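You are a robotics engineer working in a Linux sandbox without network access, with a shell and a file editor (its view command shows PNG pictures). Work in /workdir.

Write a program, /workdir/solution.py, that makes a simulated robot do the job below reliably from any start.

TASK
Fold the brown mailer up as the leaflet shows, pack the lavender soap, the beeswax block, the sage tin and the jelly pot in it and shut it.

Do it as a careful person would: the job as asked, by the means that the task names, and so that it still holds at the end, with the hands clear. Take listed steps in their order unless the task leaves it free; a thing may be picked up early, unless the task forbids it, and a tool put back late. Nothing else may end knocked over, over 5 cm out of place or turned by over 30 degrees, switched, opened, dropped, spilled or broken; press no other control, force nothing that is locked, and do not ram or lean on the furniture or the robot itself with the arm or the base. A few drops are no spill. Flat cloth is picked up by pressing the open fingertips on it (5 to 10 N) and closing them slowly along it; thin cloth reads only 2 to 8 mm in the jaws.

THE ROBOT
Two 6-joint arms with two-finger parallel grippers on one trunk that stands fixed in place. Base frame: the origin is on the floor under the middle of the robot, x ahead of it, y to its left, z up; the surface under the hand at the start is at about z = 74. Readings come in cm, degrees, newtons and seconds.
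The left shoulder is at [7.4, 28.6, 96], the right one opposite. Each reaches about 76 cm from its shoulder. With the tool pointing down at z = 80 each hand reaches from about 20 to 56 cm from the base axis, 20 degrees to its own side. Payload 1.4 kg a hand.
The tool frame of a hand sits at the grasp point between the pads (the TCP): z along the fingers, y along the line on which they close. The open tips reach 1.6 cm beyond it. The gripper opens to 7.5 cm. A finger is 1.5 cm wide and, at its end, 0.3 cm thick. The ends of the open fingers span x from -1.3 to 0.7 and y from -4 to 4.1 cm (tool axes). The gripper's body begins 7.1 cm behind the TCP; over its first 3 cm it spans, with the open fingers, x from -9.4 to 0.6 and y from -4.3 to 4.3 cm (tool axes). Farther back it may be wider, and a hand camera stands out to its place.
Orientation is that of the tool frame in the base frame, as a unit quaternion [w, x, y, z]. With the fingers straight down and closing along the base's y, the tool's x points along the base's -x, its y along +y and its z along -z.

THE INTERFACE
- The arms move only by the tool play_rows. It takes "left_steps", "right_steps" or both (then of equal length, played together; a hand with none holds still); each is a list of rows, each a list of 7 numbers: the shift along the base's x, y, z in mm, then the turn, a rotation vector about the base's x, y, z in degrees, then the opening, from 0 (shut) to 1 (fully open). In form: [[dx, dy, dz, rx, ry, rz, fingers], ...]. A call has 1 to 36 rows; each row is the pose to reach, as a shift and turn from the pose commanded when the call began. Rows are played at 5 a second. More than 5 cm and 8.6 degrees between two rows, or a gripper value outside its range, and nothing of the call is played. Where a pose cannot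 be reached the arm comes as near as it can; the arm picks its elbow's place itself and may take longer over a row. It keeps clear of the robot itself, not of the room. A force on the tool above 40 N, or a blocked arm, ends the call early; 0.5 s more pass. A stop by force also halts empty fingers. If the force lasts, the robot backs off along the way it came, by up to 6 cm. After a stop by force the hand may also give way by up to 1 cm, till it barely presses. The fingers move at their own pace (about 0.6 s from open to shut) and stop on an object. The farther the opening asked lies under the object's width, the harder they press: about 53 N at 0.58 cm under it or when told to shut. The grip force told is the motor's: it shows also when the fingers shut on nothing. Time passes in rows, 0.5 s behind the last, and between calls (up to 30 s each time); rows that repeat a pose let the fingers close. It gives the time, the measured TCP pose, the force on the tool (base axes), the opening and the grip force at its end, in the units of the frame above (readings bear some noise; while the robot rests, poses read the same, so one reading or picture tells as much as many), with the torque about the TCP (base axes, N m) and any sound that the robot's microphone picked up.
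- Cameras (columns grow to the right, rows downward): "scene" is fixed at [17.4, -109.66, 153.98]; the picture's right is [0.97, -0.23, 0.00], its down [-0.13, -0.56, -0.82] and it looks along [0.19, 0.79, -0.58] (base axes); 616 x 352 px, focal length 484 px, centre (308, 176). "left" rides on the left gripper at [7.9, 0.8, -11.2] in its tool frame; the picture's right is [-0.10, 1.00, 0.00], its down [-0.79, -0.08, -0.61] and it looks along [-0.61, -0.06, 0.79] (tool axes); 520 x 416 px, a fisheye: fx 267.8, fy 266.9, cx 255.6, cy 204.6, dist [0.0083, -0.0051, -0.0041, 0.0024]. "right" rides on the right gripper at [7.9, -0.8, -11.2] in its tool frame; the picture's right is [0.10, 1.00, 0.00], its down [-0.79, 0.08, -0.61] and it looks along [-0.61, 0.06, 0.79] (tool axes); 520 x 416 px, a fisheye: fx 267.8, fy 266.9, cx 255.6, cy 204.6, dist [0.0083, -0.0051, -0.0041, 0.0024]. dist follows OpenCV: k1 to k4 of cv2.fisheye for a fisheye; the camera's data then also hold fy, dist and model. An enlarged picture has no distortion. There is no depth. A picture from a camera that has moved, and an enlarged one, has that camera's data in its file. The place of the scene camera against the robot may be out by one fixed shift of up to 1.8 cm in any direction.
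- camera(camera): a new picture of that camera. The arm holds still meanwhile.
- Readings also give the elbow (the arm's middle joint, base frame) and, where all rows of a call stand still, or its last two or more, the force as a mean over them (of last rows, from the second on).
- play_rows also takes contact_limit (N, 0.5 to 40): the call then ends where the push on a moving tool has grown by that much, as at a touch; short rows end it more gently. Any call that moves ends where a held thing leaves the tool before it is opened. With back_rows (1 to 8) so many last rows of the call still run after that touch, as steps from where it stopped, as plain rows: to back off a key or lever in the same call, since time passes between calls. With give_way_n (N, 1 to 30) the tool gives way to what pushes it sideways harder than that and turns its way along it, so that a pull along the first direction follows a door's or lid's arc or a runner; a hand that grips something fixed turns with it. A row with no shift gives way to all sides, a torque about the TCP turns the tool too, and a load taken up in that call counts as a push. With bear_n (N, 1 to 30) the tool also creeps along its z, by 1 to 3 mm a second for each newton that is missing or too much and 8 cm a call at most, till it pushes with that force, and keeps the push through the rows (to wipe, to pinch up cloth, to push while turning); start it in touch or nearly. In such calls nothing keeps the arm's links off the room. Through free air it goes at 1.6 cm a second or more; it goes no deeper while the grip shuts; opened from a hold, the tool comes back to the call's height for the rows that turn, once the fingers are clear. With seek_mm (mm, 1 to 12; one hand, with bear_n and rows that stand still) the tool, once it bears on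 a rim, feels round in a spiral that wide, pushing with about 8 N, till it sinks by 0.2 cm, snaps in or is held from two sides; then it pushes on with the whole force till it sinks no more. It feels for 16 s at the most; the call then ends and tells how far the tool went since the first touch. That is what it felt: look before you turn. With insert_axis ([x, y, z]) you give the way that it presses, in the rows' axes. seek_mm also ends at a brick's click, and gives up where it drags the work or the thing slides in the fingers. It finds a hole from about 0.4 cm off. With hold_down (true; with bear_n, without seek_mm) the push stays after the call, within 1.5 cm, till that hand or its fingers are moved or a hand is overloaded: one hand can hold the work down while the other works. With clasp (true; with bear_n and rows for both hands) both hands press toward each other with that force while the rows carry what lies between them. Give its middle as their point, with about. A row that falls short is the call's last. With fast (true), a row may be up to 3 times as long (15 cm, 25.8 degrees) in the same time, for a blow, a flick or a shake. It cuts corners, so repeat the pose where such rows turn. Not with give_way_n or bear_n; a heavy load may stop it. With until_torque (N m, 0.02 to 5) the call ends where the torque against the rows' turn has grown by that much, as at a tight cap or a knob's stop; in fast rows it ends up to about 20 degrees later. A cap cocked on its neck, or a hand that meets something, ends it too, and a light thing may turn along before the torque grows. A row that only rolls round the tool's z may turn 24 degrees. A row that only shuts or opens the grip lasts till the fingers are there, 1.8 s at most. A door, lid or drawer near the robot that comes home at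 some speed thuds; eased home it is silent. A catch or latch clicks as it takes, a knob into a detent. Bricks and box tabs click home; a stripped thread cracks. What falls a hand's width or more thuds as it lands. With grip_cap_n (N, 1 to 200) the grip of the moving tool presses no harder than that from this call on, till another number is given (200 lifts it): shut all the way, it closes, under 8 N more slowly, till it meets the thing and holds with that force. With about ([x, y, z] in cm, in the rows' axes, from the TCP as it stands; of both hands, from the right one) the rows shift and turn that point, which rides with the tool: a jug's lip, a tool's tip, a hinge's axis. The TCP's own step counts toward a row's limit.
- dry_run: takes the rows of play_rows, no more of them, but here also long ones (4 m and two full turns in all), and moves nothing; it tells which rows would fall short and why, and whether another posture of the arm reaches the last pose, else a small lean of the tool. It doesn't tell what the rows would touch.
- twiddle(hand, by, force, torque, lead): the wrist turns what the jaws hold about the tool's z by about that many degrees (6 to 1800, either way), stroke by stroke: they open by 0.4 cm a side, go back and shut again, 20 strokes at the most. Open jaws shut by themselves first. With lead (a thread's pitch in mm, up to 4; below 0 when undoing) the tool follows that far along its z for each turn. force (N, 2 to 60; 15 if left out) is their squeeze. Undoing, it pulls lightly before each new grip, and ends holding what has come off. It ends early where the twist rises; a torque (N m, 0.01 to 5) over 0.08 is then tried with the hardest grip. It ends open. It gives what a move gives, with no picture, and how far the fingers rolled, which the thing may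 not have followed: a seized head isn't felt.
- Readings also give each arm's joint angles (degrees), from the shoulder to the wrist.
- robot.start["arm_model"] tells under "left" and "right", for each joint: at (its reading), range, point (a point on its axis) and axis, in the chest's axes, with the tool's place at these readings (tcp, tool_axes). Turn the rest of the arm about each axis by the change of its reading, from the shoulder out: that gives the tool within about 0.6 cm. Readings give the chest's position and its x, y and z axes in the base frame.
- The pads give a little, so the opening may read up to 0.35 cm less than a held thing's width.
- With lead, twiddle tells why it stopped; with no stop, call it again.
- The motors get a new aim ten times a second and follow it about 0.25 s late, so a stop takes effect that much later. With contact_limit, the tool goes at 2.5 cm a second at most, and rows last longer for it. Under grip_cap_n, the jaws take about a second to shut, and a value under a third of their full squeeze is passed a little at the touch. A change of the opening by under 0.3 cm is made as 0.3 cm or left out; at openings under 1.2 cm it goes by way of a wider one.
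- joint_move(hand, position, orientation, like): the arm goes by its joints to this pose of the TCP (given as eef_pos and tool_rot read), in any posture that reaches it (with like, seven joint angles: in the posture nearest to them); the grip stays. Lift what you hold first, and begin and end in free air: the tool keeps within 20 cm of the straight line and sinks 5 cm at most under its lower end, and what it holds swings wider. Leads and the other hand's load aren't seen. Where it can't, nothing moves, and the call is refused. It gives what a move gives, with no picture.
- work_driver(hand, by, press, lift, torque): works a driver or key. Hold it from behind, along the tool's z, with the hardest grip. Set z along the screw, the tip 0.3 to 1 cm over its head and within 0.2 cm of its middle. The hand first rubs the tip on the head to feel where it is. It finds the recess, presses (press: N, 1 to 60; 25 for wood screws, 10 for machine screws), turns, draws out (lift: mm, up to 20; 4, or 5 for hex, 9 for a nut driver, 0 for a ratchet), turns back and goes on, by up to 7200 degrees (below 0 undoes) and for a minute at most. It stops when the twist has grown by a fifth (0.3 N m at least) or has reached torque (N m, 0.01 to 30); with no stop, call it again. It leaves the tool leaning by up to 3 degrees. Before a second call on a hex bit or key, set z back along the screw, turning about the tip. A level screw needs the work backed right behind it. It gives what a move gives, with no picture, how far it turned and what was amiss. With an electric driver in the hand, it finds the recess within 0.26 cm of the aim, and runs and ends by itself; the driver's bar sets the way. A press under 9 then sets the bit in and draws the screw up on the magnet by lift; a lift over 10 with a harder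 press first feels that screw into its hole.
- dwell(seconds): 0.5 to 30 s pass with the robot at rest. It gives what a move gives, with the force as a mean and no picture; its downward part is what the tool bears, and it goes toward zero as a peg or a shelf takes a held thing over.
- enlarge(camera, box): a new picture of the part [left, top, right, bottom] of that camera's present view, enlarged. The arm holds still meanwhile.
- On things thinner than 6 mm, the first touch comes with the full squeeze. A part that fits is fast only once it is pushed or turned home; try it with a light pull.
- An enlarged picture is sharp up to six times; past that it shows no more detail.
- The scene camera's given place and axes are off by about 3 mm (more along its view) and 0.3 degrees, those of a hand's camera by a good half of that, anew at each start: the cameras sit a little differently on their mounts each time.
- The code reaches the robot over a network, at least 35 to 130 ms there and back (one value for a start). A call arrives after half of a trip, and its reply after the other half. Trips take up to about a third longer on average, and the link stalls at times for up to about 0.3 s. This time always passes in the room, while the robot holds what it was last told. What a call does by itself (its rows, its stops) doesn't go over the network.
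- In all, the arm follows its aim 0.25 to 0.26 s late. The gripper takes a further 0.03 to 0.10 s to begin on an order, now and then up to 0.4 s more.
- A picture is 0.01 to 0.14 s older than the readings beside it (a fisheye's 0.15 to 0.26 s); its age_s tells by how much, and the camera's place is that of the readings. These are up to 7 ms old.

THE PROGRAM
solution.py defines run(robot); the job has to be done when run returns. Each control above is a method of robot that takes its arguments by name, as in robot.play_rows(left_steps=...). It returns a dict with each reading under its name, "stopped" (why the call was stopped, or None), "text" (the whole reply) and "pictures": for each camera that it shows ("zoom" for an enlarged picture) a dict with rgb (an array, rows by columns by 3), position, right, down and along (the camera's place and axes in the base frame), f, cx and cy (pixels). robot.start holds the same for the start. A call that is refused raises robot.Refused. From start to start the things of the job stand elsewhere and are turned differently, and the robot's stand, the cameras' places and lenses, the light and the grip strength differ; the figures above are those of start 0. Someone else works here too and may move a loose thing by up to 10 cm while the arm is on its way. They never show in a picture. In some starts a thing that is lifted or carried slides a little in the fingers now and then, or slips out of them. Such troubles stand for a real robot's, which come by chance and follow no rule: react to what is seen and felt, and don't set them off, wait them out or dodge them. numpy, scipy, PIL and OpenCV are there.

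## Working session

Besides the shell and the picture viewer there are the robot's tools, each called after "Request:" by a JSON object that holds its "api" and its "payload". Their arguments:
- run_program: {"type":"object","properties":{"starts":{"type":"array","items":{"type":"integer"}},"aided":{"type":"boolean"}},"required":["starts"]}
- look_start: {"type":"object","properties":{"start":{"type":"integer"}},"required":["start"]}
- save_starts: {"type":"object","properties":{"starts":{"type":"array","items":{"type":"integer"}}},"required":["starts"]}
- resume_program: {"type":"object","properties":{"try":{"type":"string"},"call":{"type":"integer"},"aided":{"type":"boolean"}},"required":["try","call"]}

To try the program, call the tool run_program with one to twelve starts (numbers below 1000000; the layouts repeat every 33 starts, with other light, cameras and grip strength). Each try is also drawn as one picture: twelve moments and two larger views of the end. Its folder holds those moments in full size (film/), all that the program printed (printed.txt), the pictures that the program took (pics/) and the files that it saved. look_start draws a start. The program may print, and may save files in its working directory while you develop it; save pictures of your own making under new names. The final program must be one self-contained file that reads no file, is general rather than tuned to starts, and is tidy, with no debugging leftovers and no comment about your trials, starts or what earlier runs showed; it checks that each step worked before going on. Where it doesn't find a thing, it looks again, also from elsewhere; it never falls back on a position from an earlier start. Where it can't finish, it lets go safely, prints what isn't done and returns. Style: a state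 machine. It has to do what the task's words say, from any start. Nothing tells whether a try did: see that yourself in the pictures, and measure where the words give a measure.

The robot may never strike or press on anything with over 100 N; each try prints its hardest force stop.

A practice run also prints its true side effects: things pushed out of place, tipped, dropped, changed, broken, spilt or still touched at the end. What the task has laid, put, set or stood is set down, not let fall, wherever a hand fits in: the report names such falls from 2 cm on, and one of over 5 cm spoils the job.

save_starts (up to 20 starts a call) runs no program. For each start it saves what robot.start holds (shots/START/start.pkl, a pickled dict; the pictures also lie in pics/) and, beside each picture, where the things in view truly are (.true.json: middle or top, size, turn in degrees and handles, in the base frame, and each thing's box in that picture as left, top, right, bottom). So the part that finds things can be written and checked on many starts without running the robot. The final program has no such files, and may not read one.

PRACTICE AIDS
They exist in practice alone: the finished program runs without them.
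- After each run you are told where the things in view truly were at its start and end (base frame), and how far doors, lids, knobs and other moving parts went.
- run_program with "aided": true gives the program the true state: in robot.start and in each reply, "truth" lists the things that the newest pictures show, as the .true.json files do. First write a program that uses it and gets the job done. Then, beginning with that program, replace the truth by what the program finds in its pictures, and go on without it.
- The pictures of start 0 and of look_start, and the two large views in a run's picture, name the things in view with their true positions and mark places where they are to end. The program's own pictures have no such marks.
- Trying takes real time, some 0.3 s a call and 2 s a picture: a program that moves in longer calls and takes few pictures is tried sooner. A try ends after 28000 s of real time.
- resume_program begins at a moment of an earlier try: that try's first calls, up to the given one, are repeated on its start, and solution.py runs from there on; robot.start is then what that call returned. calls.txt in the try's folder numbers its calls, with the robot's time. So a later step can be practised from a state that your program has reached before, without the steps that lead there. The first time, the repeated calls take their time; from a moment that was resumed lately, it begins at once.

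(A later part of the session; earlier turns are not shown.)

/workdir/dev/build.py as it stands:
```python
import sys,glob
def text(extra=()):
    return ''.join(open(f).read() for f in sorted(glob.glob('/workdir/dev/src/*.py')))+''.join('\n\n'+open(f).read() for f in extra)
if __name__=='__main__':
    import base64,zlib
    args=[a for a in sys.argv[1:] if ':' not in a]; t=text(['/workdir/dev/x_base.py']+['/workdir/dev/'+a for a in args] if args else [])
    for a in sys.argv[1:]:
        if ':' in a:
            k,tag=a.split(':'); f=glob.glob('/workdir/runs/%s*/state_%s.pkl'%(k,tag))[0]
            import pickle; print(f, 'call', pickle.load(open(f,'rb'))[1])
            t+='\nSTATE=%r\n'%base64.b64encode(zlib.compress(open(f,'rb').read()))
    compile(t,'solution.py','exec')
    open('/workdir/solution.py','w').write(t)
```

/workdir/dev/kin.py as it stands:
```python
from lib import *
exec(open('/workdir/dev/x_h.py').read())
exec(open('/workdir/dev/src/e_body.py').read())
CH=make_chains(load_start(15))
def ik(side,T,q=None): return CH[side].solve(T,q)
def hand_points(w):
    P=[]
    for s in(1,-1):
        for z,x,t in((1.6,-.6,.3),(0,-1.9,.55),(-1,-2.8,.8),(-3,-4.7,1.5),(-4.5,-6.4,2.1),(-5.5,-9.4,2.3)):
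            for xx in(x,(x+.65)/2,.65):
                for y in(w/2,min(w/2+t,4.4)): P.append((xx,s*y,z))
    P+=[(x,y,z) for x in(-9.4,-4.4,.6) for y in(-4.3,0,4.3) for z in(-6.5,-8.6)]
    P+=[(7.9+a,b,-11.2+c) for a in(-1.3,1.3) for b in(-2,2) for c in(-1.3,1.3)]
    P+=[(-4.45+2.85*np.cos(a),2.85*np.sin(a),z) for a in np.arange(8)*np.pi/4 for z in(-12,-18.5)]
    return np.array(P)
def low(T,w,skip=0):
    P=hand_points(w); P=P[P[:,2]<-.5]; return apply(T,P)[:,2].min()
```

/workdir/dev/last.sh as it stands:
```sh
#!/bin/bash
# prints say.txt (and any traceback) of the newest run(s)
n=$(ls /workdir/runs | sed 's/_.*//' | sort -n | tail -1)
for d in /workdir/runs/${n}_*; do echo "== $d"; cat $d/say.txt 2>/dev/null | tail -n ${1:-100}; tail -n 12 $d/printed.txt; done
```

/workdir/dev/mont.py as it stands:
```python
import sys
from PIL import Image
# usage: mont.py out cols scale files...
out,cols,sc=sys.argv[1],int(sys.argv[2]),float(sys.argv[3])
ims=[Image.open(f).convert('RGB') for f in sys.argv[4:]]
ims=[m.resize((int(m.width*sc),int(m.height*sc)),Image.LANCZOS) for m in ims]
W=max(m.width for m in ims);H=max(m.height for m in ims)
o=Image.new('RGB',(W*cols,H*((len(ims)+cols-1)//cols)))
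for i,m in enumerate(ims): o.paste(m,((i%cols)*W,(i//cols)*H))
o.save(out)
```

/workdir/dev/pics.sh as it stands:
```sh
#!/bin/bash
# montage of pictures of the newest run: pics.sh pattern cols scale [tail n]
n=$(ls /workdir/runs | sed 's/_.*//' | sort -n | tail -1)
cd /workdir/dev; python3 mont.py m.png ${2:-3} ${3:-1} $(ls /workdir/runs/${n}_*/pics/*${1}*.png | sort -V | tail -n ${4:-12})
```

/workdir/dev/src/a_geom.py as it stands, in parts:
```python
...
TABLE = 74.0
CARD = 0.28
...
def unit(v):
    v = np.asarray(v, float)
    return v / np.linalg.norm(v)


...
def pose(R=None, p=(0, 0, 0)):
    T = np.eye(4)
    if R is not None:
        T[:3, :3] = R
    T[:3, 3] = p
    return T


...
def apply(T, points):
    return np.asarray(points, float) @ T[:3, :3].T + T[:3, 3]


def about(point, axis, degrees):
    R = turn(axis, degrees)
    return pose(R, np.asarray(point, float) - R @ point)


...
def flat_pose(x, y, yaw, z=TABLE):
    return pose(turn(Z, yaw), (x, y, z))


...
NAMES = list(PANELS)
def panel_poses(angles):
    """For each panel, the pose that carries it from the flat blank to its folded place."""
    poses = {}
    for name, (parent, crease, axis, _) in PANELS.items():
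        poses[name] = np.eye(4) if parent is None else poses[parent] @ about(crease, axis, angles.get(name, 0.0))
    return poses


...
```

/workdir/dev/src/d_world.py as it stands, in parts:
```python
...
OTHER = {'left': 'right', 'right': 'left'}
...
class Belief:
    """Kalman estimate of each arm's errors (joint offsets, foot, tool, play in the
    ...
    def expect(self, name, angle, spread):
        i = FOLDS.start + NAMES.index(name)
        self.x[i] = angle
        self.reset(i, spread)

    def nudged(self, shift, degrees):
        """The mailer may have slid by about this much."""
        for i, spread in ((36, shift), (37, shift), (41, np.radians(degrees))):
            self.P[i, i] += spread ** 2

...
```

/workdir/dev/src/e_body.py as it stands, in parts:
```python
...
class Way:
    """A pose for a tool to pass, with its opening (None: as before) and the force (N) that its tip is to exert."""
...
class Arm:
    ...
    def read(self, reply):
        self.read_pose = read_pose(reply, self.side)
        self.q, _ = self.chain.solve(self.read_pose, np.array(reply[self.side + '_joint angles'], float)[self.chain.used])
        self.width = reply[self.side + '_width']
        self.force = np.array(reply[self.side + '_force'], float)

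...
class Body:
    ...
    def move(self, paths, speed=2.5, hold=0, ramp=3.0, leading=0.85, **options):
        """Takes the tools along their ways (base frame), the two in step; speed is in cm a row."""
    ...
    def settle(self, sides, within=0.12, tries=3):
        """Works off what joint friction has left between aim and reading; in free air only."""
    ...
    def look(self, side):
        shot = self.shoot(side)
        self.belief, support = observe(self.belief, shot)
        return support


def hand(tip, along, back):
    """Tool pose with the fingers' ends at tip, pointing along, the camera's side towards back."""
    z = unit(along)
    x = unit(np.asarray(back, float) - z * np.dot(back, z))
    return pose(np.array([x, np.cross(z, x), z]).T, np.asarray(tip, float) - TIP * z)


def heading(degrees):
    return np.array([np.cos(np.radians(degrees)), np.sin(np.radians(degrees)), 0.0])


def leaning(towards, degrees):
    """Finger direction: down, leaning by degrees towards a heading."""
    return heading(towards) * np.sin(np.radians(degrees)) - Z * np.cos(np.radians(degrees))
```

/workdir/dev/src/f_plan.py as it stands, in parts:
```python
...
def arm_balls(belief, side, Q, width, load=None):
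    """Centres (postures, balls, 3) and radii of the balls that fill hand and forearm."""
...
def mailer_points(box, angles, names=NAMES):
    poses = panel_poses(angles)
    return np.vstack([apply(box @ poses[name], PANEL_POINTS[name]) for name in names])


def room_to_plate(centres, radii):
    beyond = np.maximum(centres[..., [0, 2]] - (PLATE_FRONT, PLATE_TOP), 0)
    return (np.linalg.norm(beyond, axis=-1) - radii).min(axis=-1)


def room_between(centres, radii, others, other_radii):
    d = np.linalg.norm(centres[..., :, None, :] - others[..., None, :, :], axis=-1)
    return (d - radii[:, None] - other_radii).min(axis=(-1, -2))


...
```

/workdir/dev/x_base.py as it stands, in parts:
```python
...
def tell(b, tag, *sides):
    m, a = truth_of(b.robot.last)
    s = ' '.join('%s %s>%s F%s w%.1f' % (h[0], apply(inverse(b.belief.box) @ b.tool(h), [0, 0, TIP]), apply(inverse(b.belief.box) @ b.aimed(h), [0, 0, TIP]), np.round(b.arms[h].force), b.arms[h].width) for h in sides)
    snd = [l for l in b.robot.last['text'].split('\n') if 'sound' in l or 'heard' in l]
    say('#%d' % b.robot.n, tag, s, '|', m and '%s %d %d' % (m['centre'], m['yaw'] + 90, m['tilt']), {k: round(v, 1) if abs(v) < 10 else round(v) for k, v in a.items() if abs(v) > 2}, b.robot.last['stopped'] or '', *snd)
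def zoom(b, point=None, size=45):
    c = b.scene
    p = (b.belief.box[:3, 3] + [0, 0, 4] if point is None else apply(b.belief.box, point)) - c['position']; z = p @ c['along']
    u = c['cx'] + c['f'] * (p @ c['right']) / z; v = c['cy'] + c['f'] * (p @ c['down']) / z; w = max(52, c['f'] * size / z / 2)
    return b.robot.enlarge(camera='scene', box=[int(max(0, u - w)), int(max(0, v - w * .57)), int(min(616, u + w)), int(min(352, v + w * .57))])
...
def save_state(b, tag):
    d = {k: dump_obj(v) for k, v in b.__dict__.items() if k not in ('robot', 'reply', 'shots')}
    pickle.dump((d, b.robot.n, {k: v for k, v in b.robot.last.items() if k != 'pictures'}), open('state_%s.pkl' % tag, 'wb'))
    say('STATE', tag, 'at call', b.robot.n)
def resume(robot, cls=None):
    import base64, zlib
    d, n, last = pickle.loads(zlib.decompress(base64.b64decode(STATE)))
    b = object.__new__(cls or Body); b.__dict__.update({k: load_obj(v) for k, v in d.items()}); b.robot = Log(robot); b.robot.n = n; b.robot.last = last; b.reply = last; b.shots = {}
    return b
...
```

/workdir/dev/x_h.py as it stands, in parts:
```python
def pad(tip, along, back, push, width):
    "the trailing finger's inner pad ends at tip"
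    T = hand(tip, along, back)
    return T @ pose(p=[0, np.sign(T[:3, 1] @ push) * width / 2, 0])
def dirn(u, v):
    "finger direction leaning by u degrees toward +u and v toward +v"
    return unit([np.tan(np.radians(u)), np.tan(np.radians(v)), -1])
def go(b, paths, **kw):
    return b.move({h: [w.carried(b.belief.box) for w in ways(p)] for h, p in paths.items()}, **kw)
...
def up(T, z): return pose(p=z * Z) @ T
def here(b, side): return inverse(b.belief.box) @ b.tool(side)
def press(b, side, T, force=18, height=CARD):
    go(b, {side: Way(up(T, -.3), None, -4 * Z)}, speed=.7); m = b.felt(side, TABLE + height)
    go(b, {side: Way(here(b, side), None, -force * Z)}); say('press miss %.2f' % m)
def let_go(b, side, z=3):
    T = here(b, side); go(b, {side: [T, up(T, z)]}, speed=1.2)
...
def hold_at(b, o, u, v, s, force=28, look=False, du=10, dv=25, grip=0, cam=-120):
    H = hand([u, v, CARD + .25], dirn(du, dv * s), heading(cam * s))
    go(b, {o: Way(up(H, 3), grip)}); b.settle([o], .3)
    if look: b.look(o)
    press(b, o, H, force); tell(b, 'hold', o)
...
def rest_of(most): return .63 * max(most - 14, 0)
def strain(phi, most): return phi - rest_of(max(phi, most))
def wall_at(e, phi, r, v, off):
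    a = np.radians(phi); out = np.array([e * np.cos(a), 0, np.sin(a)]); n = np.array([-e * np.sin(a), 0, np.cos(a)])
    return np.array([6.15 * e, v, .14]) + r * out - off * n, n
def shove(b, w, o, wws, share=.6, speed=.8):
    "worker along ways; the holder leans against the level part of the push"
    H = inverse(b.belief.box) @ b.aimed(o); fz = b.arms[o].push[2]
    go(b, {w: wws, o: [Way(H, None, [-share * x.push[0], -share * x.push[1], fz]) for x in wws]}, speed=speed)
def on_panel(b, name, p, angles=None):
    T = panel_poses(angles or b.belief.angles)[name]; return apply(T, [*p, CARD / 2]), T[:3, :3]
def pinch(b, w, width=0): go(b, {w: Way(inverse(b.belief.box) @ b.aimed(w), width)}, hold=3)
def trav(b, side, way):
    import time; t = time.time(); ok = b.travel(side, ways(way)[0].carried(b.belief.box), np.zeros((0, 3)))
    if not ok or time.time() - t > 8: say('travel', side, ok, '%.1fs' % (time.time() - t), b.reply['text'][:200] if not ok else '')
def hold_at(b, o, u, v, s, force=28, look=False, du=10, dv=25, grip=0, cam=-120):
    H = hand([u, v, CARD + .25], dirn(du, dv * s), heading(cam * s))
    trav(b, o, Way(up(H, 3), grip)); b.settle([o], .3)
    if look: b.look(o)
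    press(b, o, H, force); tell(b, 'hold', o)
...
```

Request:
{"api": "resume_program", "payload": {"try": "038_start15", "call": 113, "aided": true}}

```text
start 15: the program crashed; ended at 177 s after 1 calls; force stops 0; side effects: none; picture: runs/039_start15/film.png
truly, at the start (base frame, cm): brown mailer middle [34.4, 0.3, 74.1], turned -90.0 degrees; lavender soap middle [55.4, -23.8, 75.2], turned -66.0 degrees; brown mailer inside top [34.8, 0.3, 74.3], turned -90.0 degrees; beeswax block middle [42.8, 37.0, 75.0], turned -31.0 degrees; sage tin middle [64.9, 20.8, 75.2], turned 13.0 degrees; jelly pot middle [63.5, -21.9, 75.9], turned -15.0 degrees; brown mailer left outer wall middle [34.3, 13.3, 74.1], turned to 0.0 degrees (shut 90.0, open 0.0); brown mailer right outer wall middle [34.5, -12.7, 74.1], turned to 0.0 degrees (shut 90.0, open 0.0); brown mailer left wall top middle [34.3, 16.8, 74.1], turned to 0.0 degrees (shut 90.0, open 0.0); brown mailer left front ear middle [25.2, 12.5, 74.1], turned to -0.0 degrees (shut 90.0, open 0.0); brown mailer right wall top middle [34.5, -16.1, 74.1], turned to 0.0 degrees (shut 90.0, open 0.0); brown mailer right front ear middle [25.3, -12.0, 74.1], turned to -0.0 degrees (shut 90.0, open 0.0); brown mailer left inner wall middle [34.3, 20.3, 74.1], turned to 0.0 degrees (shut 90.0, open 0.0); brown mailer right inner wall middle [34.6, -19.6, 74.1], turned to 0.0 degrees (shut 90.0, open 0.0); brown mailer right back ear middle [43.7, -11.8, 74.1], turned to 0.0 degrees (shut 90.0, open 0.0); brown mailer front wall middle [25.1, 0.3, 74.1], turned to 0.0 degrees (shut 90.0, open 0.0)
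truly, at the end (base frame, cm): brown mailer middle [40.8, -0.8, 74.2], turned -86.0 degrees; lavender soap middle [55.4, -23.8, 75.2], turned -66.0 degrees; brown mailer inside top [41.2, -0.7, 74.3], turned -86.0 degrees; beeswax block middle [42.8, 37.0, 75.0], turned -31.0 degrees; sage tin middle [64.9, 20.8, 75.2], turned 13.0 degrees; jelly pot middle [63.5, -21.9, 75.9], turned -15.0 degrees; brown mailer left lid wing middle [51.5, 11.1, 85.3], turned to 1.3 degrees (shut 90.0, open 0.0); brown mailer left back ear middle [47.0, 11.9, 77.0], turned to 8.0 degrees (shut 90.0, open 0.0); brown mailer lid middle [52.3, 0.1, 85.2], turned to 0.7 degrees (shut 90.0, open 0.0); brown mailer tuck flap middle [56.1, 0.3, 93.1], turned to -0.2 degrees (shut 90.0, open 0.0); brown mailer left outer wall middle [39.8, 12.2, 74.2], turned to -0.0 degrees (shut 90.0, open 0.0); brown mailer back wall middle [48.3, -0.2, 77.0], turned to 63.4 degrees (shut 90.0, open 0.0); brown mailer left wall top middle [39.6, 15.7, 74.2], turned to 1.2 degrees (shut 90.0, open 0.0); brown mailer left inner wall middle [39.4, 19.1, 74.3], turned to 1.0 degrees (shut 90.0, open 0.0); brown mailer right inner wall middle [42.2, -20.6, 74.3], turned to 0.0 degrees (shut 90.0, open 0.0); brown mailer right front ear middle [32.5, -13.6, 74.2], turned to 1.2 degrees (shut 90.0, open 0.0)
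truly, parts that move: brown mailer left outer wall turns from 90 (shut) to 0 (open) degrees: 0 at the start, -1.1 to 0 on the way, -0 at the end; brown mailer right outer wall turns from 90 (shut) to 0 (open) degrees: 0 at the start, 0 to 0.2 on the way, 0.1 at the end; brown mailer left wall top turns from 90 (shut) to 0 (open) degrees: 0 at the start, 0 to 1.3 on the way, 1.2 at the end; brown mailer left front ear turns from 90 (shut) to 0 (open) degrees: -0 at the start, -0 to -0 on the way, 0 at the end; brown mailer right wall top turns from 90 (shut) to 0 (open) degrees: 0 at the start, 0 to 0.9 on the way, 0.9 at the end; brown mailer right front ear turns from 90 (shut) to 0 (open) degrees: -0 at the start, -0 to 1.3 on the way, 1.2 at the end; brown mailer left inner wall turns from 90 (shut) to 0 (open) degrees: 0 at the start, 0 to 1 on the way, 1 at the end; brown mailer right inner wall turns from 90 (shut) to 0 (open) degrees: 0 at the start, 0 to 0 on the way, 0 at the end
Traceback (most recent call last):
  File "solution.py", line 1082, in run
    T = here(b, w); pinch(b, w, 5); go(b, {w: T @ pose(p=[0, 0, -7])}); b.look(w); truth_box(b)
                                    ~~^^^^^^^^^^^^^^^^^^^^^^^^^^^^^^^^
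  File "solution.py", line 990, in go
    return b.move({h: [w.carried(b.belief.box) for w in ways(p)] for h, p in paths.items()}, **kw)
           ~~~~~~^^^^^^^^^^^^^^^^^^^^^^^^^^^^^^^^^^^^^^^^^^^^^^^^^^^^^^^^^^^^^^^^^^^^^^^^^^^^^^^^^
  File "solution.py", line 704, in move
    raise Trouble(f'the {side} hand cannot reach {np.round(b.T[:3, 3], 1)}')
<run_path>.Trouble: the left hand cannot reach [53.6 18.6 91.2]
```

```bash
cd /workdir/dev; ./last.sh; ./pics.sh zoom 4 0.6 12
```

```text
== /workdir/runs/039_start15
  File "<frozen runpy>", line 88, in _run_code
  File "solution.py", line 1082, in run
    T = here(b, w); pinch(b, w, 5); go(b, {w: T @ pose(p=[0, 0, -7])}); b.look(w); truth_box(b)
                                    ~~^^^^^^^^^^^^^^^^^^^^^^^^^^^^^^^^
  File "solution.py", line 990, in go
    return b.move({h: [w.carried(b.belief.box) for w in ways(p)] for h, p in paths.items()}, **kw)
           ~~~~~~^^^^^^^^^^^^^^^^^^^^^^^^^^^^^^^^^^^^^^^^^^^^^^^^^^^^^^^^^^^^^^^^^^^^^^^^^^^^^^^^^
  File "solution.py", line 704, in move
    raise Trouble(f'the {side} hand cannot reach {np.round(b.T[:3, 3], 1)}')
<run_path>.Trouble: the left hand cannot reach [53.6 18.6 91.2]
```

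```bash
cd /workdir/dev; sed -i 's/go(b, {w: T @ pose(p=\[0, 0, -7\])}); b.look(w)/go(b, {w: pose(p=[-1.5, 4.5, -1]) @ T}); b.look(w)/' x_e19.py; python3 build.py x_h.py x_e19.py 038:a; cat > k2.py <<'E'
from kin import *
print(CH['left'].range, CH['left'].points, CH['left'].axes, CH['left'].at)
for bx in (38,41,44):
  for wall in (65,75,85):
    row=[]
    for al in (0,10,20,35,50):
        T=panel_poses({'back':wall,'wingL':8})['wingL']; p=apply(T,[19.5,11.6,.14]); R=T[:3,:3]; out=R@X; a=unit(-R[:,1]*np.cos(np.radians(al))-out*np.sin(np.radians(al)))
        G=flat_pose(bx,0,0)@hand(p,a,-out); q,m=ik('left',G); q2,m2=ik('left',G@pose(p=[0,0,-5]))
        row.append('%d/%d %s'%(m,m2,np.round(q[3:]).astype(int)))
    print(bx,wall,' | '.join(row))
E
python3 k2.py
```

```text
/workdir/runs/038_start15/state_a.pkl call 113
[[-148.  173.]
 [ -88.  118.]
 [   2.  175.]
 [ -88.   88.]
 [   2.  178.]
 [-118.  118.]] [[  6.01  30.    91.92]
 [  7.72  28.96  96.01]
 [ 13.83  25.25 121.42]
 [ 35.3   12.22 119.11]
 [ 38.69  10.16 111.72]
 [ 35.31  12.18 108.18]] [[ 0.    0.   -1.  ]
 [ 0.52  0.85  0.  ]
 [ 0.52  0.85  0.  ]
 [ 0.52  0.85  0.  ]
 [ 0.85 -0.52  0.  ]
 [ 0.    0.01  1.  ]] [31.24 15.71 93.32 70.81 89.48 30.46]
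38 65 6/1 [-43   8   1] | 11/10 [ 23  13 -43] | 19/17 [ 49  22 -58] | 16/0 [ 71  35 -64] | -6/-90 [ 94  48 -65]
38 75 6/0 [-59   9   1] | 11/9 [  6  14 -43] | 20/19 [ 31  22 -57] | 34/23 [ 50  36 -62] | 23/10 [ 65  50 -63]
38 85 6/0 [-75   9   0] | 12/8 [-11  14 -43] | 21/18 [ 14  23 -57] | 35/34 [ 32  38 -61] | 42/31 [ 45  52 -61]
41 65 6/1 [-37   8   1] | 11/10 [ 28  13 -44] | 19/9 [ 56  22 -58] | 4/-90 [ 84  35 -64] | -90/-90 [102  48 -64]
41 75 6/0 [-54   8   1] | 11/9 [ 11  14 -44] | 20/19 [ 36  22 -58] | 31/17 [ 56  36 -63] | 15/1 [ 72  50 -64]
41 85 6/0 [-70   9   0] | 11/8 [ -6  14 -44] | 20/18 [ 18  23 -57] | 35/34 [ 37  38 -62] | 38/27 [ 50  52 -62]
44 65 6/1 [-32   8   1] | 11/10 [ 36  13 -44] | 19/-90 [ 67  21 -59] | -90/-90 [ 83  35 -63] | -90/-90 [103  48 -62]
44 75 6/0 [-49   8   1] | 11/9 [ 16  14 -44] | 20/19 [ 43  22 -58] | 23/8 [ 64  36 -64] | 0/-90 [ 88  50 -65]
44 85 6/0 [-65   9   0] | 11/8 [ -2  14 -44] | 20/18 [ 23  23 -58] | 35/33 [ 42  37 -63] | 32/21 [ 56  52 -63]
```

Request:
{"api": "resume_program", "payload": {"try": "038_start15", "call": 113, "aided": true}}

```text
start 15: the program ran to its end; ended at 263 s after 65 calls; force stops 0; side effects: gift box is still touched; picture: runs/040_start15/film.png
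truly, at the start (base frame, cm): brown mailer middle [34.4, 0.3, 74.1], turned -90.0 degrees; lavender soap middle [55.4, -23.8, 75.2], turned -66.0 degrees; brown mailer inside top [34.8, 0.3, 74.3], turned -90.0 degrees; beeswax block middle [42.8, 37.0, 75.0], turned -31.0 degrees; sage tin middle [64.9, 20.8, 75.2], turned 13.0 degrees; jelly pot middle [63.5, -21.9, 75.9], turned -15.0 degrees; brown mailer left outer wall middle [34.3, 13.3, 74.1], turned to 0.0 degrees (shut 90.0, open 0.0); brown mailer right outer wall middle [34.5, -12.7, 74.1], turned to 0.0 degrees (shut 90.0, open 0.0); brown mailer left wall top middle [34.3, 16.8, 74.1], turned to 0.0 degrees (shut 90.0, open 0.0); brown mailer left front ear middle [25.2, 12.5, 74.1], turned to -0.0 degrees (shut 90.0, open 0.0); brown mailer right wall top middle [34.5, -16.1, 74.1], turned to 0.0 degrees (shut 90.0, open 0.0); brown mailer right front ear middle [25.3, -12.0, 74.1], turned to -0.0 degrees (shut 90.0, open 0.0); brown mailer left inner wall middle [34.3, 20.3, 74.1], turned to 0.0 degrees (shut 90.0, open 0.0); brown mailer right inner wall middle [34.6, -19.6, 74.1], turned to 0.0 degrees (shut 90.0, open 0.0); brown mailer right back ear middle [43.7, -11.8, 74.1], turned to 0.0 degrees (shut 90.0, open 0.0); brown mailer front wall middle [25.1, 0.3, 74.1], turned to 0.0 degrees (shut 90.0, open 0.0)
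truly, at the end (base frame, cm): brown mailer middle [41.4, -0.3, 74.1], turned -76.0 degrees; lavender soap middle [55.4, -23.8, 75.2], turned -66.0 degrees; brown mailer inside top [41.8, -0.2, 74.3], turned -76.0 degrees; beeswax block middle [42.8, 37.0, 75.0], turned -31.0 degrees; sage tin middle [64.9, 20.8, 75.2], turned 13.0 degrees; jelly pot middle [63.5, -21.9, 75.9], turned -15.0 degrees; brown mailer left outer wall middle [38.3, 12.3, 74.2], turned to 0.3 degrees (shut 90.0, open 0.0); brown mailer left back ear middle [45.5, 13.3, 77.0], turned to -1.0 degrees (shut 90.0, open 0.0); brown mailer back wall middle [48.4, 1.4, 77.1], turned to 71.0 degrees (shut 90.0, open 0.0); brown mailer left wall top middle [37.5, 15.7, 74.2], turned to 1.1 degrees (shut 90.0, open 0.0); brown mailer left front ear middle [30.8, 9.7, 76.6], turned to 0.1 degrees (shut 90.0, open 0.0); brown mailer front wall middle [33.6, -2.2, 76.7], turned to 53.2 degrees (shut 90.0, open 0.0); brown mailer left inner wall middle [36.7, 19.0, 74.3], turned to 1.1 degrees (shut 90.0, open 0.0); brown mailer left lid wing middle [48.2, 12.6, 86.0], turned to 12.1 degrees (shut 90.0, open 0.0); brown mailer right front ear middle [36.6, -14.1, 76.6], turned to 1.1 degrees (shut 90.0, open 0.0); brown mailer lid middle [51.2, 2.1, 85.8], turned to 0.6 degrees (shut 90.0, open 0.0)
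truly, parts that move: brown mailer left outer wall turns from 90 (shut) to 0 (open) degrees: 0 at the start, 0 to 0.5 on the way, 0.3 at the end; brown mailer right outer wall turns from 90 (shut) to 0 (open) degrees: 0 at the start, -0.1 to 0.7 on the way, 0 at the end; brown mailer left wall top turns from 90 (shut) to 0 (open) degrees: 0 at the start, 0 to 1.3 on the way, 1.1 at the end; brown mailer left front ear turns from 90 (shut) to 0 (open) degrees: -0 at the start, -0 to 0.2 on the way, 0.1 at the end; brown mailer right wall top turns from 90 (shut) to 0 (open) degrees: 0 at the start, 0 to 0.9 on the way, 0.8 at the end; brown mailer right front ear turns from 90 (shut) to 0 (open) degrees: -0 at the start, -0 to 1.2 on the way, 1.1 at the end; brown mailer left inner wall turns from 90 (shut) to 0 (open) degrees: 0 at the start, 0 to 1.1 on the way, 1.1 at the end; brown mailer right inner wall turns from 90 (shut) to 0 (open) degrees: 0 at the start, 0 to 0 on the way, 0 at the end
```

```bash
cd /workdir/dev; ./last.sh; ./pics.sh zoom 4 0.6 12
```

```text
== /workdir/runs/040_start15
   #116 look l 0.59 [41.5 -0.8] 3.1 
press miss -0.04
#121 hold r [ -2.  -15.4   0. ]>[ -1.7 -14.9   0.5] F[ 2.  1. 22.] w0.0 | [40.8, -0.8, 74.2] 4 0 {'backearL': 8.0} 
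   #124 look l 0.75 [40.8 -0.8] 3.9 
#126 pushed l [-3.5 10.6  4.6]>[-4.  10.5  4.5] F[2. 0. 5.] w0.0 r [ -1.9 -15.2   0.1]>[ -1.7 -14.9   0.5] F[ 3.  1. 23.] w0.0 | [40.7, -0.8, 74.2] 4 0 {'wingL': 38, 'backearR': -6.8, 'backearL': -6.3} 
   #130 look l 0.61 [40.7 -0.8] 4.2 back 76~1(?)
   #131 look r 0.73 [40.7 -0.8] 4.1 
#131 relaxed l [ 9.1 16.9 10.8]>[ 9.2 16.9 10.8] F[-4. -1.  0.] w0.0 | [40.7, -0.8, 74.2] 4 0 {'wingL': 17} 
STATE a at call 132
   #137 look l 0.59 [40.7 -0.8] 4.1 
#140 pinched l [ 9.1 11.6 12.9]>[ 9.  11.6 13.3] F[-2.  0.  2.] w0.2 | [40.8, -0.8, 74.2] 3 0 {'wingL': 9.5, 'back': 75} 
#144 tilted l [ 8.8 11.7 15.1]>[ 9.  11.6 15.2] F[-4. -0. -0.] w0.2 | [38.7, -0.9, 76.0] 3 5 {'wingL': 9.8, 'back': 64} 
#154 under r [-9.6 -4.1  2.3]>[-8.1 -3.7  2.5] F[-14.   1.  20.] w7.5 | [39.8, -0.8, 76.0] 5 5 {'wingL': 8.2, 'lid': -2.7, 'back': 67} 
#157 released l [ 9.4 17.3 16.8]>[ 9.  17.3 17.2] F[ 0.  2. -2.] w5.0 | [39.9, -0.9, 74.3] 5 2 {'wingL': 12, 'back': 72} 
STATE b at call 158
press miss 0.25
#163 hold l [-0.2  5.1 -0.4]>[0.8 4.6 0.6] F[ 4. -4. 24.] w0.0 | [40.0, -1.0, 74.1] 5 0 {'front': 2.8, 'back': 72, 'wingL': 12} 
#165 push 35 r [-7.7 -5.1  4.2]>[-8.  -3.8  3.9] F[-7. -3. -5.] w5.8 l [-0.3  5.4 -0.5]>[0.8 4.7 0.6] F[ 8. -5. 23.] w0.0 | [41.2, -0.5, 74.1] 12 0 {'front': 22, 'back': 71, 'wingL': 12} 
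#167 push 60 r [-6.1 -4.8  6. ]>[-7.3 -3.9  4.9] F[-4. -2. -3.] w3.0 l [-0.3  5.5 -0.5]>[0.8 4.7 0.6] F[ 8. -5. 25.] w0.0 | [41.4, -0.3, 74.1] 14 0 {'front': 57, 'back': 71, 'wingL': 12} 
#169 push 90 r [-2.4 -3.9  7.3]>[-5.  -3.9  5.5] F[-4. -3.  0.] w3.0 l [-0.3  5.5 -0.5]>[0.8 4.7 0.6] F[ 9. -5. 24.] w0.0 | [41.4, -0.3, 74.1] 14 0 {'front': 100, 'back': 71, 'wingL': 12} 
#171 push 120 r [-1.8 -3.8  7.2]>[-2.6 -3.9  4.8] F[-17.  -8.  16.] w2.9 l [-0.3  5.5 -0.5]>[0.8 4.7 0.6] F[12. -4. 21.] w0.0 | [41.4, -0.3, 74.1] 14 0 {'front': 102, 'back': 71, 'wingL': 12} 
#173 push 150 r [-1.6 -3.8  7.2]>[-1.6 -3.8  7.2] F[-18. -10.  18.] w2.9 l [-0.2  5.5 -0.5]>[0.8 4.7 0.6] F[14. -6. 22.] w0.0 | [41.4, -0.3, 74.1] 14 0 {'front': 53, 'back': 71, 'wingL': 12} 
   #177 look r 0.37 [42.2 -0. ] 8.1 front 80~12(53)
#178 relaxed r [-4.7 -4.2 12.1]>[-4.9 -4.1 12.5] F[-0.  0. -1.] w3.0 | [41.4, -0.3, 74.1] 14 0 {'back': 71, 'front': 53, 'wingL': 12} 
STATE d at call 178
```

```bash
cd /workdir/dev; ./pics.sh zoom 3 0.8 9; ls ../runs/040_start15/pics
```

```text
142_zoom.json
142_zoom.png
145_left.json
145_left.png
154_left.json
154_left.png
158_zoom.json
158_zoom.png
162_left.json
162_left.png
163_right.json
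163_right.png
169_left.json
169_left.png
174_zoom.json
174_zoom.png
177_zoom.json
177_zoom.png
188_zoom.json
188_zoom.png
192_zoom.json
192_zoom.png
199_zoom.json
199_zoom.png
201_zoom.json
201_zoom.png
203_zoom.json
203_zoom.png
205_zoom.json
205_zoom.png
207_zoom.json
207_zoom.png
210_zoom.json
210_zoom.png
213_right.json
213_right.png
214_zoom.json
214_zoom.png
```

View /workdir/dev/m.png

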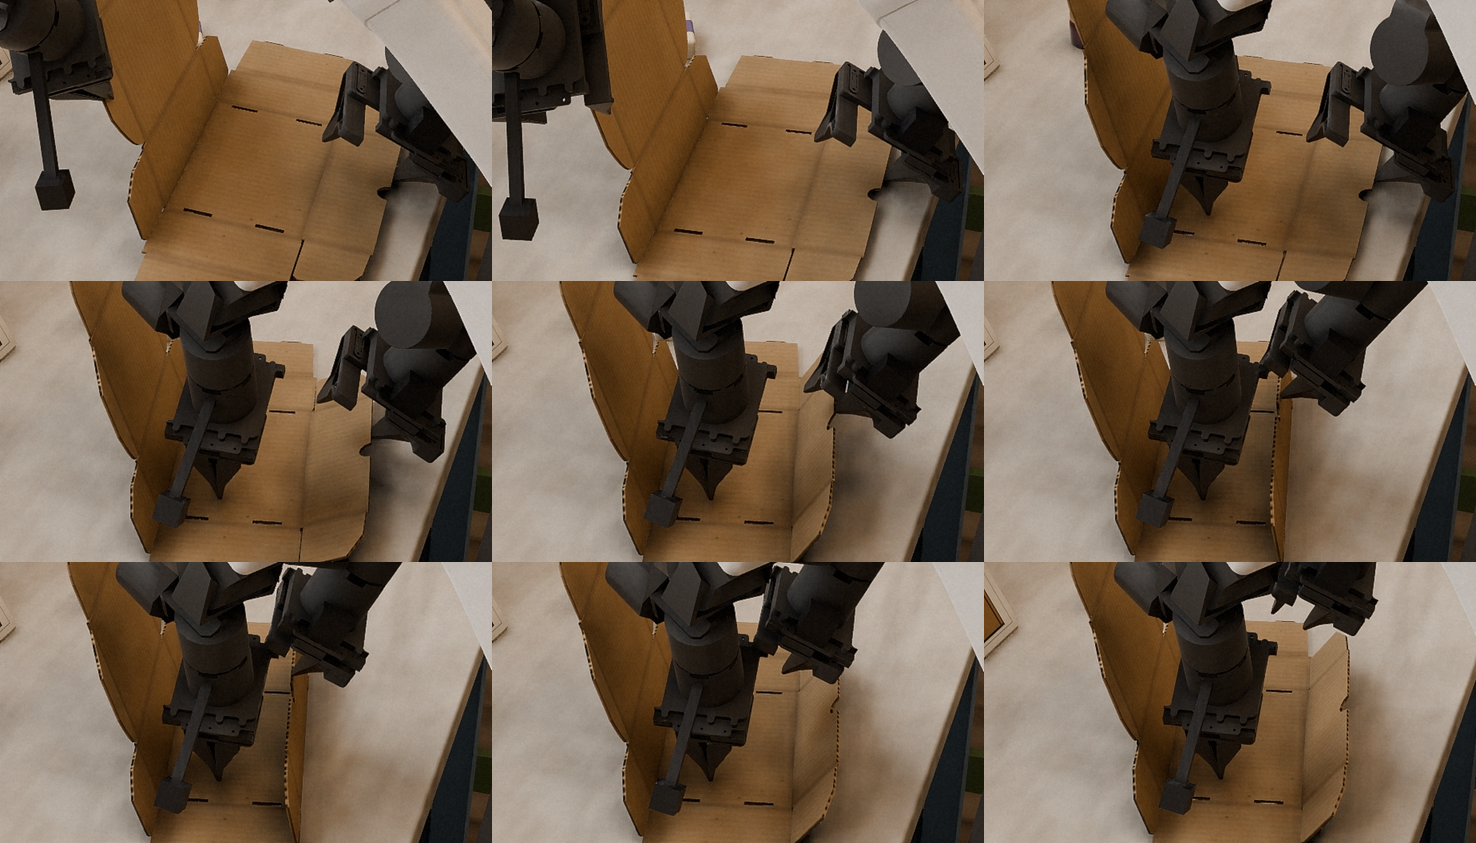

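```bash
cd /workdir/dev
cat > chk.py <<'E'
from kin import *
BEL=Belief(CH)
def chk(tag,side,Ts,angles,w=0,other=None,ow=0,box=flat_pose(41.5,0,0),skip=()):
    "min clearances of a list of poses (box frame); angles may be a list"
    Ts=Ts if isinstance(Ts,list) else [Ts]; A=angles if isinstance(angles,list) else [angles]*len(Ts); W=w if isinstance(w,list) else [w]*len(Ts)
    q=None; ms=[]; pl=[]; hh=[]; tb=[]; near={}; Q=[]
    if other is not None:
        qo,mo=ik(OTHER[side],box@other); co,ro=arm_balls(BEL,OTHER[side],qo,ow)
    for T,a,ww in zip(Ts,A,W):
        q,m=ik(side,box@T,q); ms.append(m); Q.append(q)
        if m<=-90: q=None; continue
        c,r=arm_balls(BEL,side,q,ww); pl.append(room_to_plate(c,r)[0]); tb.append((c[0,:,2]-r)[6:].min()-TABLE)
        if other is not None: hh.append(room_between(c,r,co[0],ro)[0])
        for n in NAMES:
            if n in skip: continue
            d=(cKDTree(mailer_points(box,a,[n])).query(c[0])[0]-r-.14).min()
            if d<1.0: near[n]=min(near.get(n,9),round(float(d),1))
    print('%-14s ik %s j%d plate %.1f table %.1f hands %s %s'%(tag,np.array(ms).astype(int),1+np.argmin(np.minimum(np.array(Q)-CH[side].range[:,0],CH[side].range[:,1]-np.array(Q)).min(0)),min(pl,default=0),min(tb,default=0),hh and '%.1f'%min(hh),near))
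def H(u,v,s,du,dv,cam): return hand([u,v,.3],dirn(du,dv*s),heading(cam*s))
E
cat > k3.py <<'E'
from chk import *
for bx in (41,43):
  B=flat_pose(bx,0,0)
  P=lambda tip,lean,g,hd=0: pad(tip,leaning(hd,lean),heading(-90+hd),X,g)
  for u in(-2,2.2): chk('hold %s'%u,'left',H(u,-1,-1,0,30,-90),{'back':78,'front':60 if u<0 else 155},box=B)
  for hd in (0,10):
    ph=[0,30,60,75]; chk('st1','right',[P(wall_at(-1,p,5,-2.5,.14)[0],34,g,hd) for p,g in zip(ph,(5,4,2.2,2.2))],[{'back':78,'front':p} for p in ph],[5,4,2.2,2.2],H(-2,-1,-1,0,30,-90),box=B)
    ph=[40,70,100,130,158]; chk('st2','right',[P(wall_at(-1,p,5,-2.5,.14)[0],l,2.2,hd) for p,l in zip(ph,(34,36,40,45,45))],[{'back':78,'front':p} for p in ph],2.2,H(2.2,-1,-1,0,30,-90),box=B)
E
python3 k3.py
```

```text
hold -2        ik [64] j5 plate 16.5 table 1.2 hands [] {'floor': 0.0}
hold 2.2       ik [63] j4 plate 17.1 table 1.2 hands [] {'floor': 0.0, 'lid': -0.1, 'tuck': -0.3}
st1            ik [56 57 58 58] j3 plate 2.9 table 1.8 hands 0.4 {'front': -0.3}
st2            ik [56 56 54 51 51] j5 plate 3.7 table 3.5 hands 0.2 {'front': -0.2}
st1            ik [50 50 51 53] j3 plate 2.2 table 1.8 hands 0.8 {'front': -0.3}
st2            ik [50 51 51 50 52] j3 plate 3.2 table 3.5 hands 1.0 {'front': -0.2}
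hold -2        ik [64] j5 plate 16.9 table 1.2 hands [] {'floor': 0.0}
hold 2.2       ik [59] j4 plate 17.0 table 1.2 hands [] {'floor': 0.0, 'lid': -0.2, 'tuck': -0.4}
st1            ik [58 58 59 59] j3 plate 4.8 table 1.8 hands 0.4 {'front': -0.3}
st2            ik [58 57 55 52 53] j5 plate 5.5 table 3.5 hands 0.2 {'front': -0.2}
st1            ik [52 52 54 56] j3 plate 4.2 table 1.8 hands 0.8 {'front': -0.3}
st2            ik [52 53 54 53 55] j3 plate 4.9 table 3.5 hands 1.0 {'front': -0.2}
```

```bash
cd /workdir/dev; cat > k3.py <<'E'
from chk import *
B=flat_pose(42,0,0)
P=lambda tip,lean,g,hd=0: pad(tip,leaning(hd,lean),heading(-90+hd),X,g)
for hv,dv in((-1,30),(1.5,30),(1.5,40)):
  for hd in (0,15):
   for le in (38,45):
    print(hv,dv,hd,le)
    ph=[0,30,60,75]; chk('st1','right',[P(wall_at(-1,p,5,-2.5,.14)[0],le,g,hd) for p,g in zip(ph,(6,4,2.2,2.2))],[{'back':78,'front':p} for p in ph],[6,4,2.2,2.2],H(-1.5,hv,-1,0,dv,-90),box=B)
    ph=[40,70,100,130,158]; chk('st2','right',[P(wall_at(-1,p,5,-2.5,.14)[0],l,2.2,hd) for p,l in zip(ph,(le,le+2,le+5,le+10,le+10))],[{'back':78,'front':p} for p in ph],2.2,H(2,hv,-1,0,dv,-90),box=B)
E
python3 k3.py
```

```text
-1 30 0 38
st1            ik [54 54 55 55] j5 plate 3.0 table 1.6 hands 1.1 {'front': -0.3}
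st2            ik [54 53 52 49 50] j5 plate 3.2 table 3.3 hands 0.4 {'front': -0.1}
-1 30 0 45
st1            ik [47 47 48 48] j5 plate 0.9 table 1.3 hands 1.5 {'front': -0.3}
st2            ik [47 46 45 42 44] j5 plate 0.9 table 3.0 hands 1.1 {'front': -0.1}
-1 30 15 38
st1            ik [46 45 46 48] j3 plate 2.2 table 1.6 hands 1.7 {'front': -0.3}
st2            ik [45 46 46 46 48] j3 plate 2.5 table 3.3 hands 1.0 {'front': -0.2}
-1 30 15 45
st1            ik [41 40 41 43] j3 plate 0.2 table 1.3 hands 2.2 {'front': -0.3}
st2            ik [40 41 41 41 44] j3 plate 0.2 table 3.0 hands 1.3 {'front': -0.2}
1.5 30 0 38
st1            ik [54 54 55 55] j5 plate 3.0 table 1.6 hands 1.5 {'front': -0.3}
st2            ik [54 53 52 49 50] j5 plate 3.2 table 3.3 hands 0.6 {'front': -0.1}
1.5 30 0 45
st1            ik [47 47 48 48] j5 plate 0.9 table 1.3 hands 2.1 {'front': -0.3}
st2            ik [47 46 45 42 44] j5 plate 0.9 table 3.0 hands 1.5 {'front': -0.1}
1.5 30 15 38
st1            ik [46 45 46 48] j3 plate 2.2 table 1.6 hands 2.0 {'front': -0.3}
st2            ik [45 46 46 46 48] j3 plate 2.5 table 3.3 hands 2.0 {'front': -0.2}
1.5 30 15 45
st1            ik [41 40 41 43] j3 plate 0.2 table 1.3 hands 2.7 {'front': -0.3}
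st2            ik [40 41 41 41 44] j3 plate 0.2 table 3.0 hands 2.4 {'front': -0.2}
1.5 40 0 38
st1            ik [54 54 55 55] j5 plate 3.0 table 1.6 hands 1.8 {'front': -0.3}
st2            ik [54 53 52 49 50] j5 plate 3.2 table 3.3 hands 1.1 {'front': -0.1}
1.5 40 0 45
st1            ik [47 47 48 48] j5 plate 0.9 table 1.3 hands 2.4 {'front': -0.3}
st2            ik [47 46 45 42 44] j5 plate 0.9 table 3.0 hands 1.9 {'front': -0.1}
1.5 40 15 38
st1            ik [46 45 46 48] j3 plate 2.2 table 1.6 hands 2.6 {'front': -0.3}
st2            ik [45 46 46 46 48] j3 plate 2.5 table 3.3 hands 2.4 {'front': -0.2}
1.5 40 15 45
st1            ik [41 40 41 43] j3 plate 0.2 table 1.3 hands 3.4 {'front': -0.3}
st2            ik [40 41 41 41 44] j3 plate 0.2 table 3.0 hands 3.0 {'front': -0.2}
```

```bash
cd /workdir/dev; cat >> x_h.py <<'E'
def ear_way(angles, name, psi, s, e, h=3.3, r=4.3, off=.4, most=0, M=10):
    T = panel_poses({**angles, name: psi})[name]; tip = apply(T, [e * (6.15 + h), s * (9.5 + r), -off])
    return Way(hand(tip, dirn(0, -45 * s), [.33 if e > 0 else 0, s, 0]), 0, M / r * max(0, strain(psi, most)) / max(30, strain(max(psi, most), most)) * T[:3, 2])
E
cat > k3.py <<'E'
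from chk import *
B=flat_pose(42,0,0)
for wall in (75,85):
  A={'back':wall,'front':wall}
  Ho=H(0,-4.5,1,0,32,-90); chk('hold','right',Ho,{**A,'frontearR':88,'backearR':88},box=B)
  for name,e in(('frontearL',-1),('backearL',1)):
    for ps in ([-20,0],[30,60],[90,120],[140,155]):
      chk(name+str(ps[0]),'left',[ear_way(A,name,p,1,e).T for p in ps],[{**A,name:max(p,0)} for p in ps],0,Ho,box=B)
    A[name]=88
E
python3 k3.py
```

```text
hold           ik [60] j5 plate 17.9 table 1.2 hands [] {'floor': -0.1, 'frontearR': 0.7, 'backearR': 0.7}
frontearL-20   ik [37 41] j3 plate 13.6 table 3.4 hands 13.3 {'frontearL': -0.4}
frontearL30    ik [44 44] j5 plate 17.2 table 4.3 hands 11.3 {'frontearL': -0.1}
frontearL90    ik [45 46] j5 plate 18.1 table 4.9 hands 7.3 {'frontearL': 0.0}
frontearL140   ik [47 48] j5 plate 17.0 table 4.5 hands 5.4 {'frontearL': 0.0}
backearL-20    ik [15 14] j6 plate 19.8 table 3.3 hands 13.1 {'backearL': -0.2, 'wingL': -0.1}
backearL30     ik [15 19] j6 plate 19.8 table 4.3 hands 11.3 {'backearL': -0.1}
backearL90     ik [23 27] j6 plate 19.4 table 4.9 hands 7.4 {'backearL': 0.0}
backearL140    ik [29 30] j6 plate 19.4 table 4.4 hands 5.5 {'backearL': 0.1, 'wingL': 0.3}
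hold           ik [60] j5 plate 17.9 table 1.2 hands [] {'floor': -0.1, 'frontearR': 0.8, 'backearR': 0.8}
frontearL-20   ik [39 43] j3 plate 14.1 table 3.8 hands 13.2 {'frontearL': -0.2}
frontearL30    ik [44 44] j5 plate 17.6 table 4.2 hands 11.1 {'frontearL': -0.1}
frontearL90    ik [45 46] j5 plate 18.2 table 4.4 hands 7.0 {'frontearL': -0.0}
frontearL140   ik [47 47] j5 plate 17.2 table 4.2 hands 5.3 {'frontearL': -0.0}
backearL-20    ik [15 14] j6 plate 19.9 table 3.8 hands 13.1 {'backearL': -0.3, 'wingL': -1.0}
backearL30     ik [16 19] j6 plate 19.5 table 4.1 hands 11.2 {'backearL': -0.1}
backearL90     ik [24 28] j6 plate 19.0 table 4.3 hands 7.2 {'backearL': 0.0, 'wingL': 0.6}
backearL140    ik [29 30] j6 plate 19.0 table 4.2 hands 5.3 {'backearL': 0.1, 'wingL': -1.0, 'lid': 0.3}
```

```bash
cd /workdir/dev; python3 - <<'E'
t=open('x_h.py').read()
t=t.replace("hand(tip, dirn(0, -45 * s), [.33 if e > 0 else 0, s, 0])","hand(tip, dirn(np.interp(psi, [0, 150], [8, 22]) * (e > 0), -np.interp(psi, [0, 90], [50, 42]) * s), [.36 if e > 0 else 0, s, 0])")
open('x_h.py','w').write(t)
E
sed -i 's/\[-20,0\]/[-12,0]/' k3.py; python3 k3.py | grep back
cat > x_e20.py <<'E'
def fold_ear(b, w, o, name, s, e, to=150):
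    A = b.belief.angles; W = lambda p, **k: ear_way(A, name, p, s, e, **k)
    trav(b, w, W(-12, r=8.5)); b.settle([w]); b.look(w); A = b.belief.angles
    go(b, {w: W(-12)}, speed=1); tell(b, 'behind', w)
    shove(b, w, o, [W(p) for p in np.linspace(0, to / 2, 5)], speed=1); tell(b, 'half', w)
    shove(b, w, o, [W(p) for p in np.linspace(to / 2, to, 5)[1:]], speed=1); tell(b, 'over', w); zoom(b)
    shove(b, w, o, [W(p, most=to) for p in np.linspace(to, rest_of(to) - 20, 5)[1:]], speed=1)
    go(b, {w: pose(p=[0, 5 * s, 3]) @ here(b, w)}); b.belief.expect(name, rest_of(to), 15); b.belief.nudged(.3, 1); b.look(w); tell(b, 'ear done', w)
def run(robot):
    b = resume(robot); w, o, s = 'left', 'right', 1
    p, R = on_panel(b, 'wingL', (19.5, 11.6), {**b.belief.angles, 'wingL': 12}); out = R @ X; a = unit(-R[:, 1] * np.cos(.55) - out * np.sin(.55))
    G = hand(p, a, -out)
    trav(b, w, Way(pose(p=-5 * a) @ G, 5)); b.settle([w]); b.look(w)
    go(b, {w: G}, speed=1); b.settle([w], .25); pinch(b, w); tell(b, 'pinched', w)
    P = lambda tip, lean=36, g=6: pad(tip, leaning(15, lean), heading(-75), X, g)
    T = here(b, w); goal = pose(p=[1.5, 0, 0]); b.move({w: [b.belief.box @ up(T, .5), b.belief.box @ goal @ up(T, .5), b.belief.box @ goal @ T]}); b.belief.box = b.belief.box @ goal; b.belief.nudged(.7, 2)
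    trav(b, o, Way(P([-15, -2.5, 4]), 6)); b.settle([o]); b.look(o)
    go(b, {w: up(about(T[:3, 3], Y, 10) @ T, 2.4)}, speed=1); b.settle([w], .3); tell(b, 'tilted', w)
    go(b, {o: [P([-14.5, -2.5, .9]), P([-11, -2.5, .9])]}, speed=.8); zoom(b); tell(b, 'under', o)
    go(b, {w: T}, speed=1); pinch(b, w, 5); go(b, {w: pose(p=-5 * a) @ G}); tell(b, 'released', w)
    w, o, s = o, w, -s
    b.belief.nudged(.7, 2); b.belief.expect('front', 3, 4)
    hold_at(b, o, -1.5, 1.5, s, 32, du=0, dv=38, cam=-90, look=True); zoom(b)
    save_state(b, 'a')
    def at(phi, most=0, r=5.0):
        p, n = wall_at(-1, phi, r, -2.5, .14); g = np.interp(phi, [15, 60], [6, 2.4]); lean = np.interp(phi, [60, 140], [36, 48])
        if phi < 54:
            p = wall_at(-1, phi, 6.23, -2.5, .14)[0] + (6.23 - r) * leaning(0, 36); n = unit(n + .4 * X)
        return Way(P(p, lean, g), g, 36 * max(0, strain(phi, most)) / max(strain(max(phi, most), most), 20) / r * n)
    shove(b, w, o, [at(p) for p in (15, 25, 35)]); tell(b, 'push 35', w, o)
    shove(b, w, o, [at(p) for p in (50, 60, 70)]); tell(b, 'push 70', w, o); zoom(b)
    shove(b, w, o, [at(p, 70) for p in (50, 28)])
    let_go(b, o, 1); Hh = hand([2.2, 1.5, CARD + .25], dirn(0, 38 * s), heading(-90 * s)); go(b, {o: up(Hh, .8)}); press(b, o, Hh, 28); tell(b, 'moved', w, o)
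    for ph in ((45, 60, 75, 90), (105, 120), (135, 150)):
        shove(b, w, o, [at(p, 70) for p in ph]); tell(b, 'push %d' % ph[-1], w, o)
    zoom(b)
    shove(b, w, o, [at(125, 150), at(100, 150), at(70, 150)]); go(b, {w: pose(p=[-1, 0, 4]) @ here(b, w)}); b.belief.expect('front', 80, 12); b.belief.nudged(.5, 2); b.look(w); tell(b, 'relaxed', w)
    let_go(b, o, 3); trav(b, o, hand([-2, 22, 16], dirn(0, -30), Y)); b.look(o)
    save_state(b, 'b')
    w, o, s = 'left', 'right', 1
    hold_at(b, o, 0, -4.5, s, 24, du=0, dv=32, cam=-90, look=True)
    fold_ear(b, w, o, 'frontearL', 1, -1); fold_ear(b, w, o, 'backearL', 1, 1); zoom(b)
    save_state(b, 'c')
E
python3 build.py x_h.py x_e20.py 040:a
```

```text
hold           ik [60] j5 plate 17.9 table 1.2 hands [] {'floor': -0.1, 'frontearR': 0.7, 'backearR': 0.7}
backearL-12    ik [11 10] j6 plate 19.4 table 3.3 hands 13.6 {'backearL': -0.2}
backearL30     ik [14 20] j6 plate 17.9 table 4.2 hands 10.9 {'backearL': -0.2}
backearL90     ik [27 30] j6 plate 16.4 table 4.9 hands 6.1 {'backearL': 0.1}
backearL140    ik [32 33] j6 plate 16.2 table 4.5 hands 3.8 {'backearL': 0.3}
hold           ik [60] j5 plate 17.9 table 1.2 hands [] {'floor': -0.1, 'frontearR': 0.8, 'backearR': 0.8}
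backearL-12    ik [11 10] j6 plate 19.4 table 3.7 hands 13.5 {'backearL': -0.3}
backearL30     ik [15 21] j6 plate 17.4 table 4.0 hands 10.8 {'backearL': -0.1}
backearL90     ik [27 31] j6 plate 15.8 table 4.3 hands 6.0 {'backearL': 0.0}
backearL140    ik [32 33] j6 plate 15.7 table 4.2 hands 3.7 {'backearL': 0.2}
/workdir/runs/040_start15/state_a.pkl call 132
```

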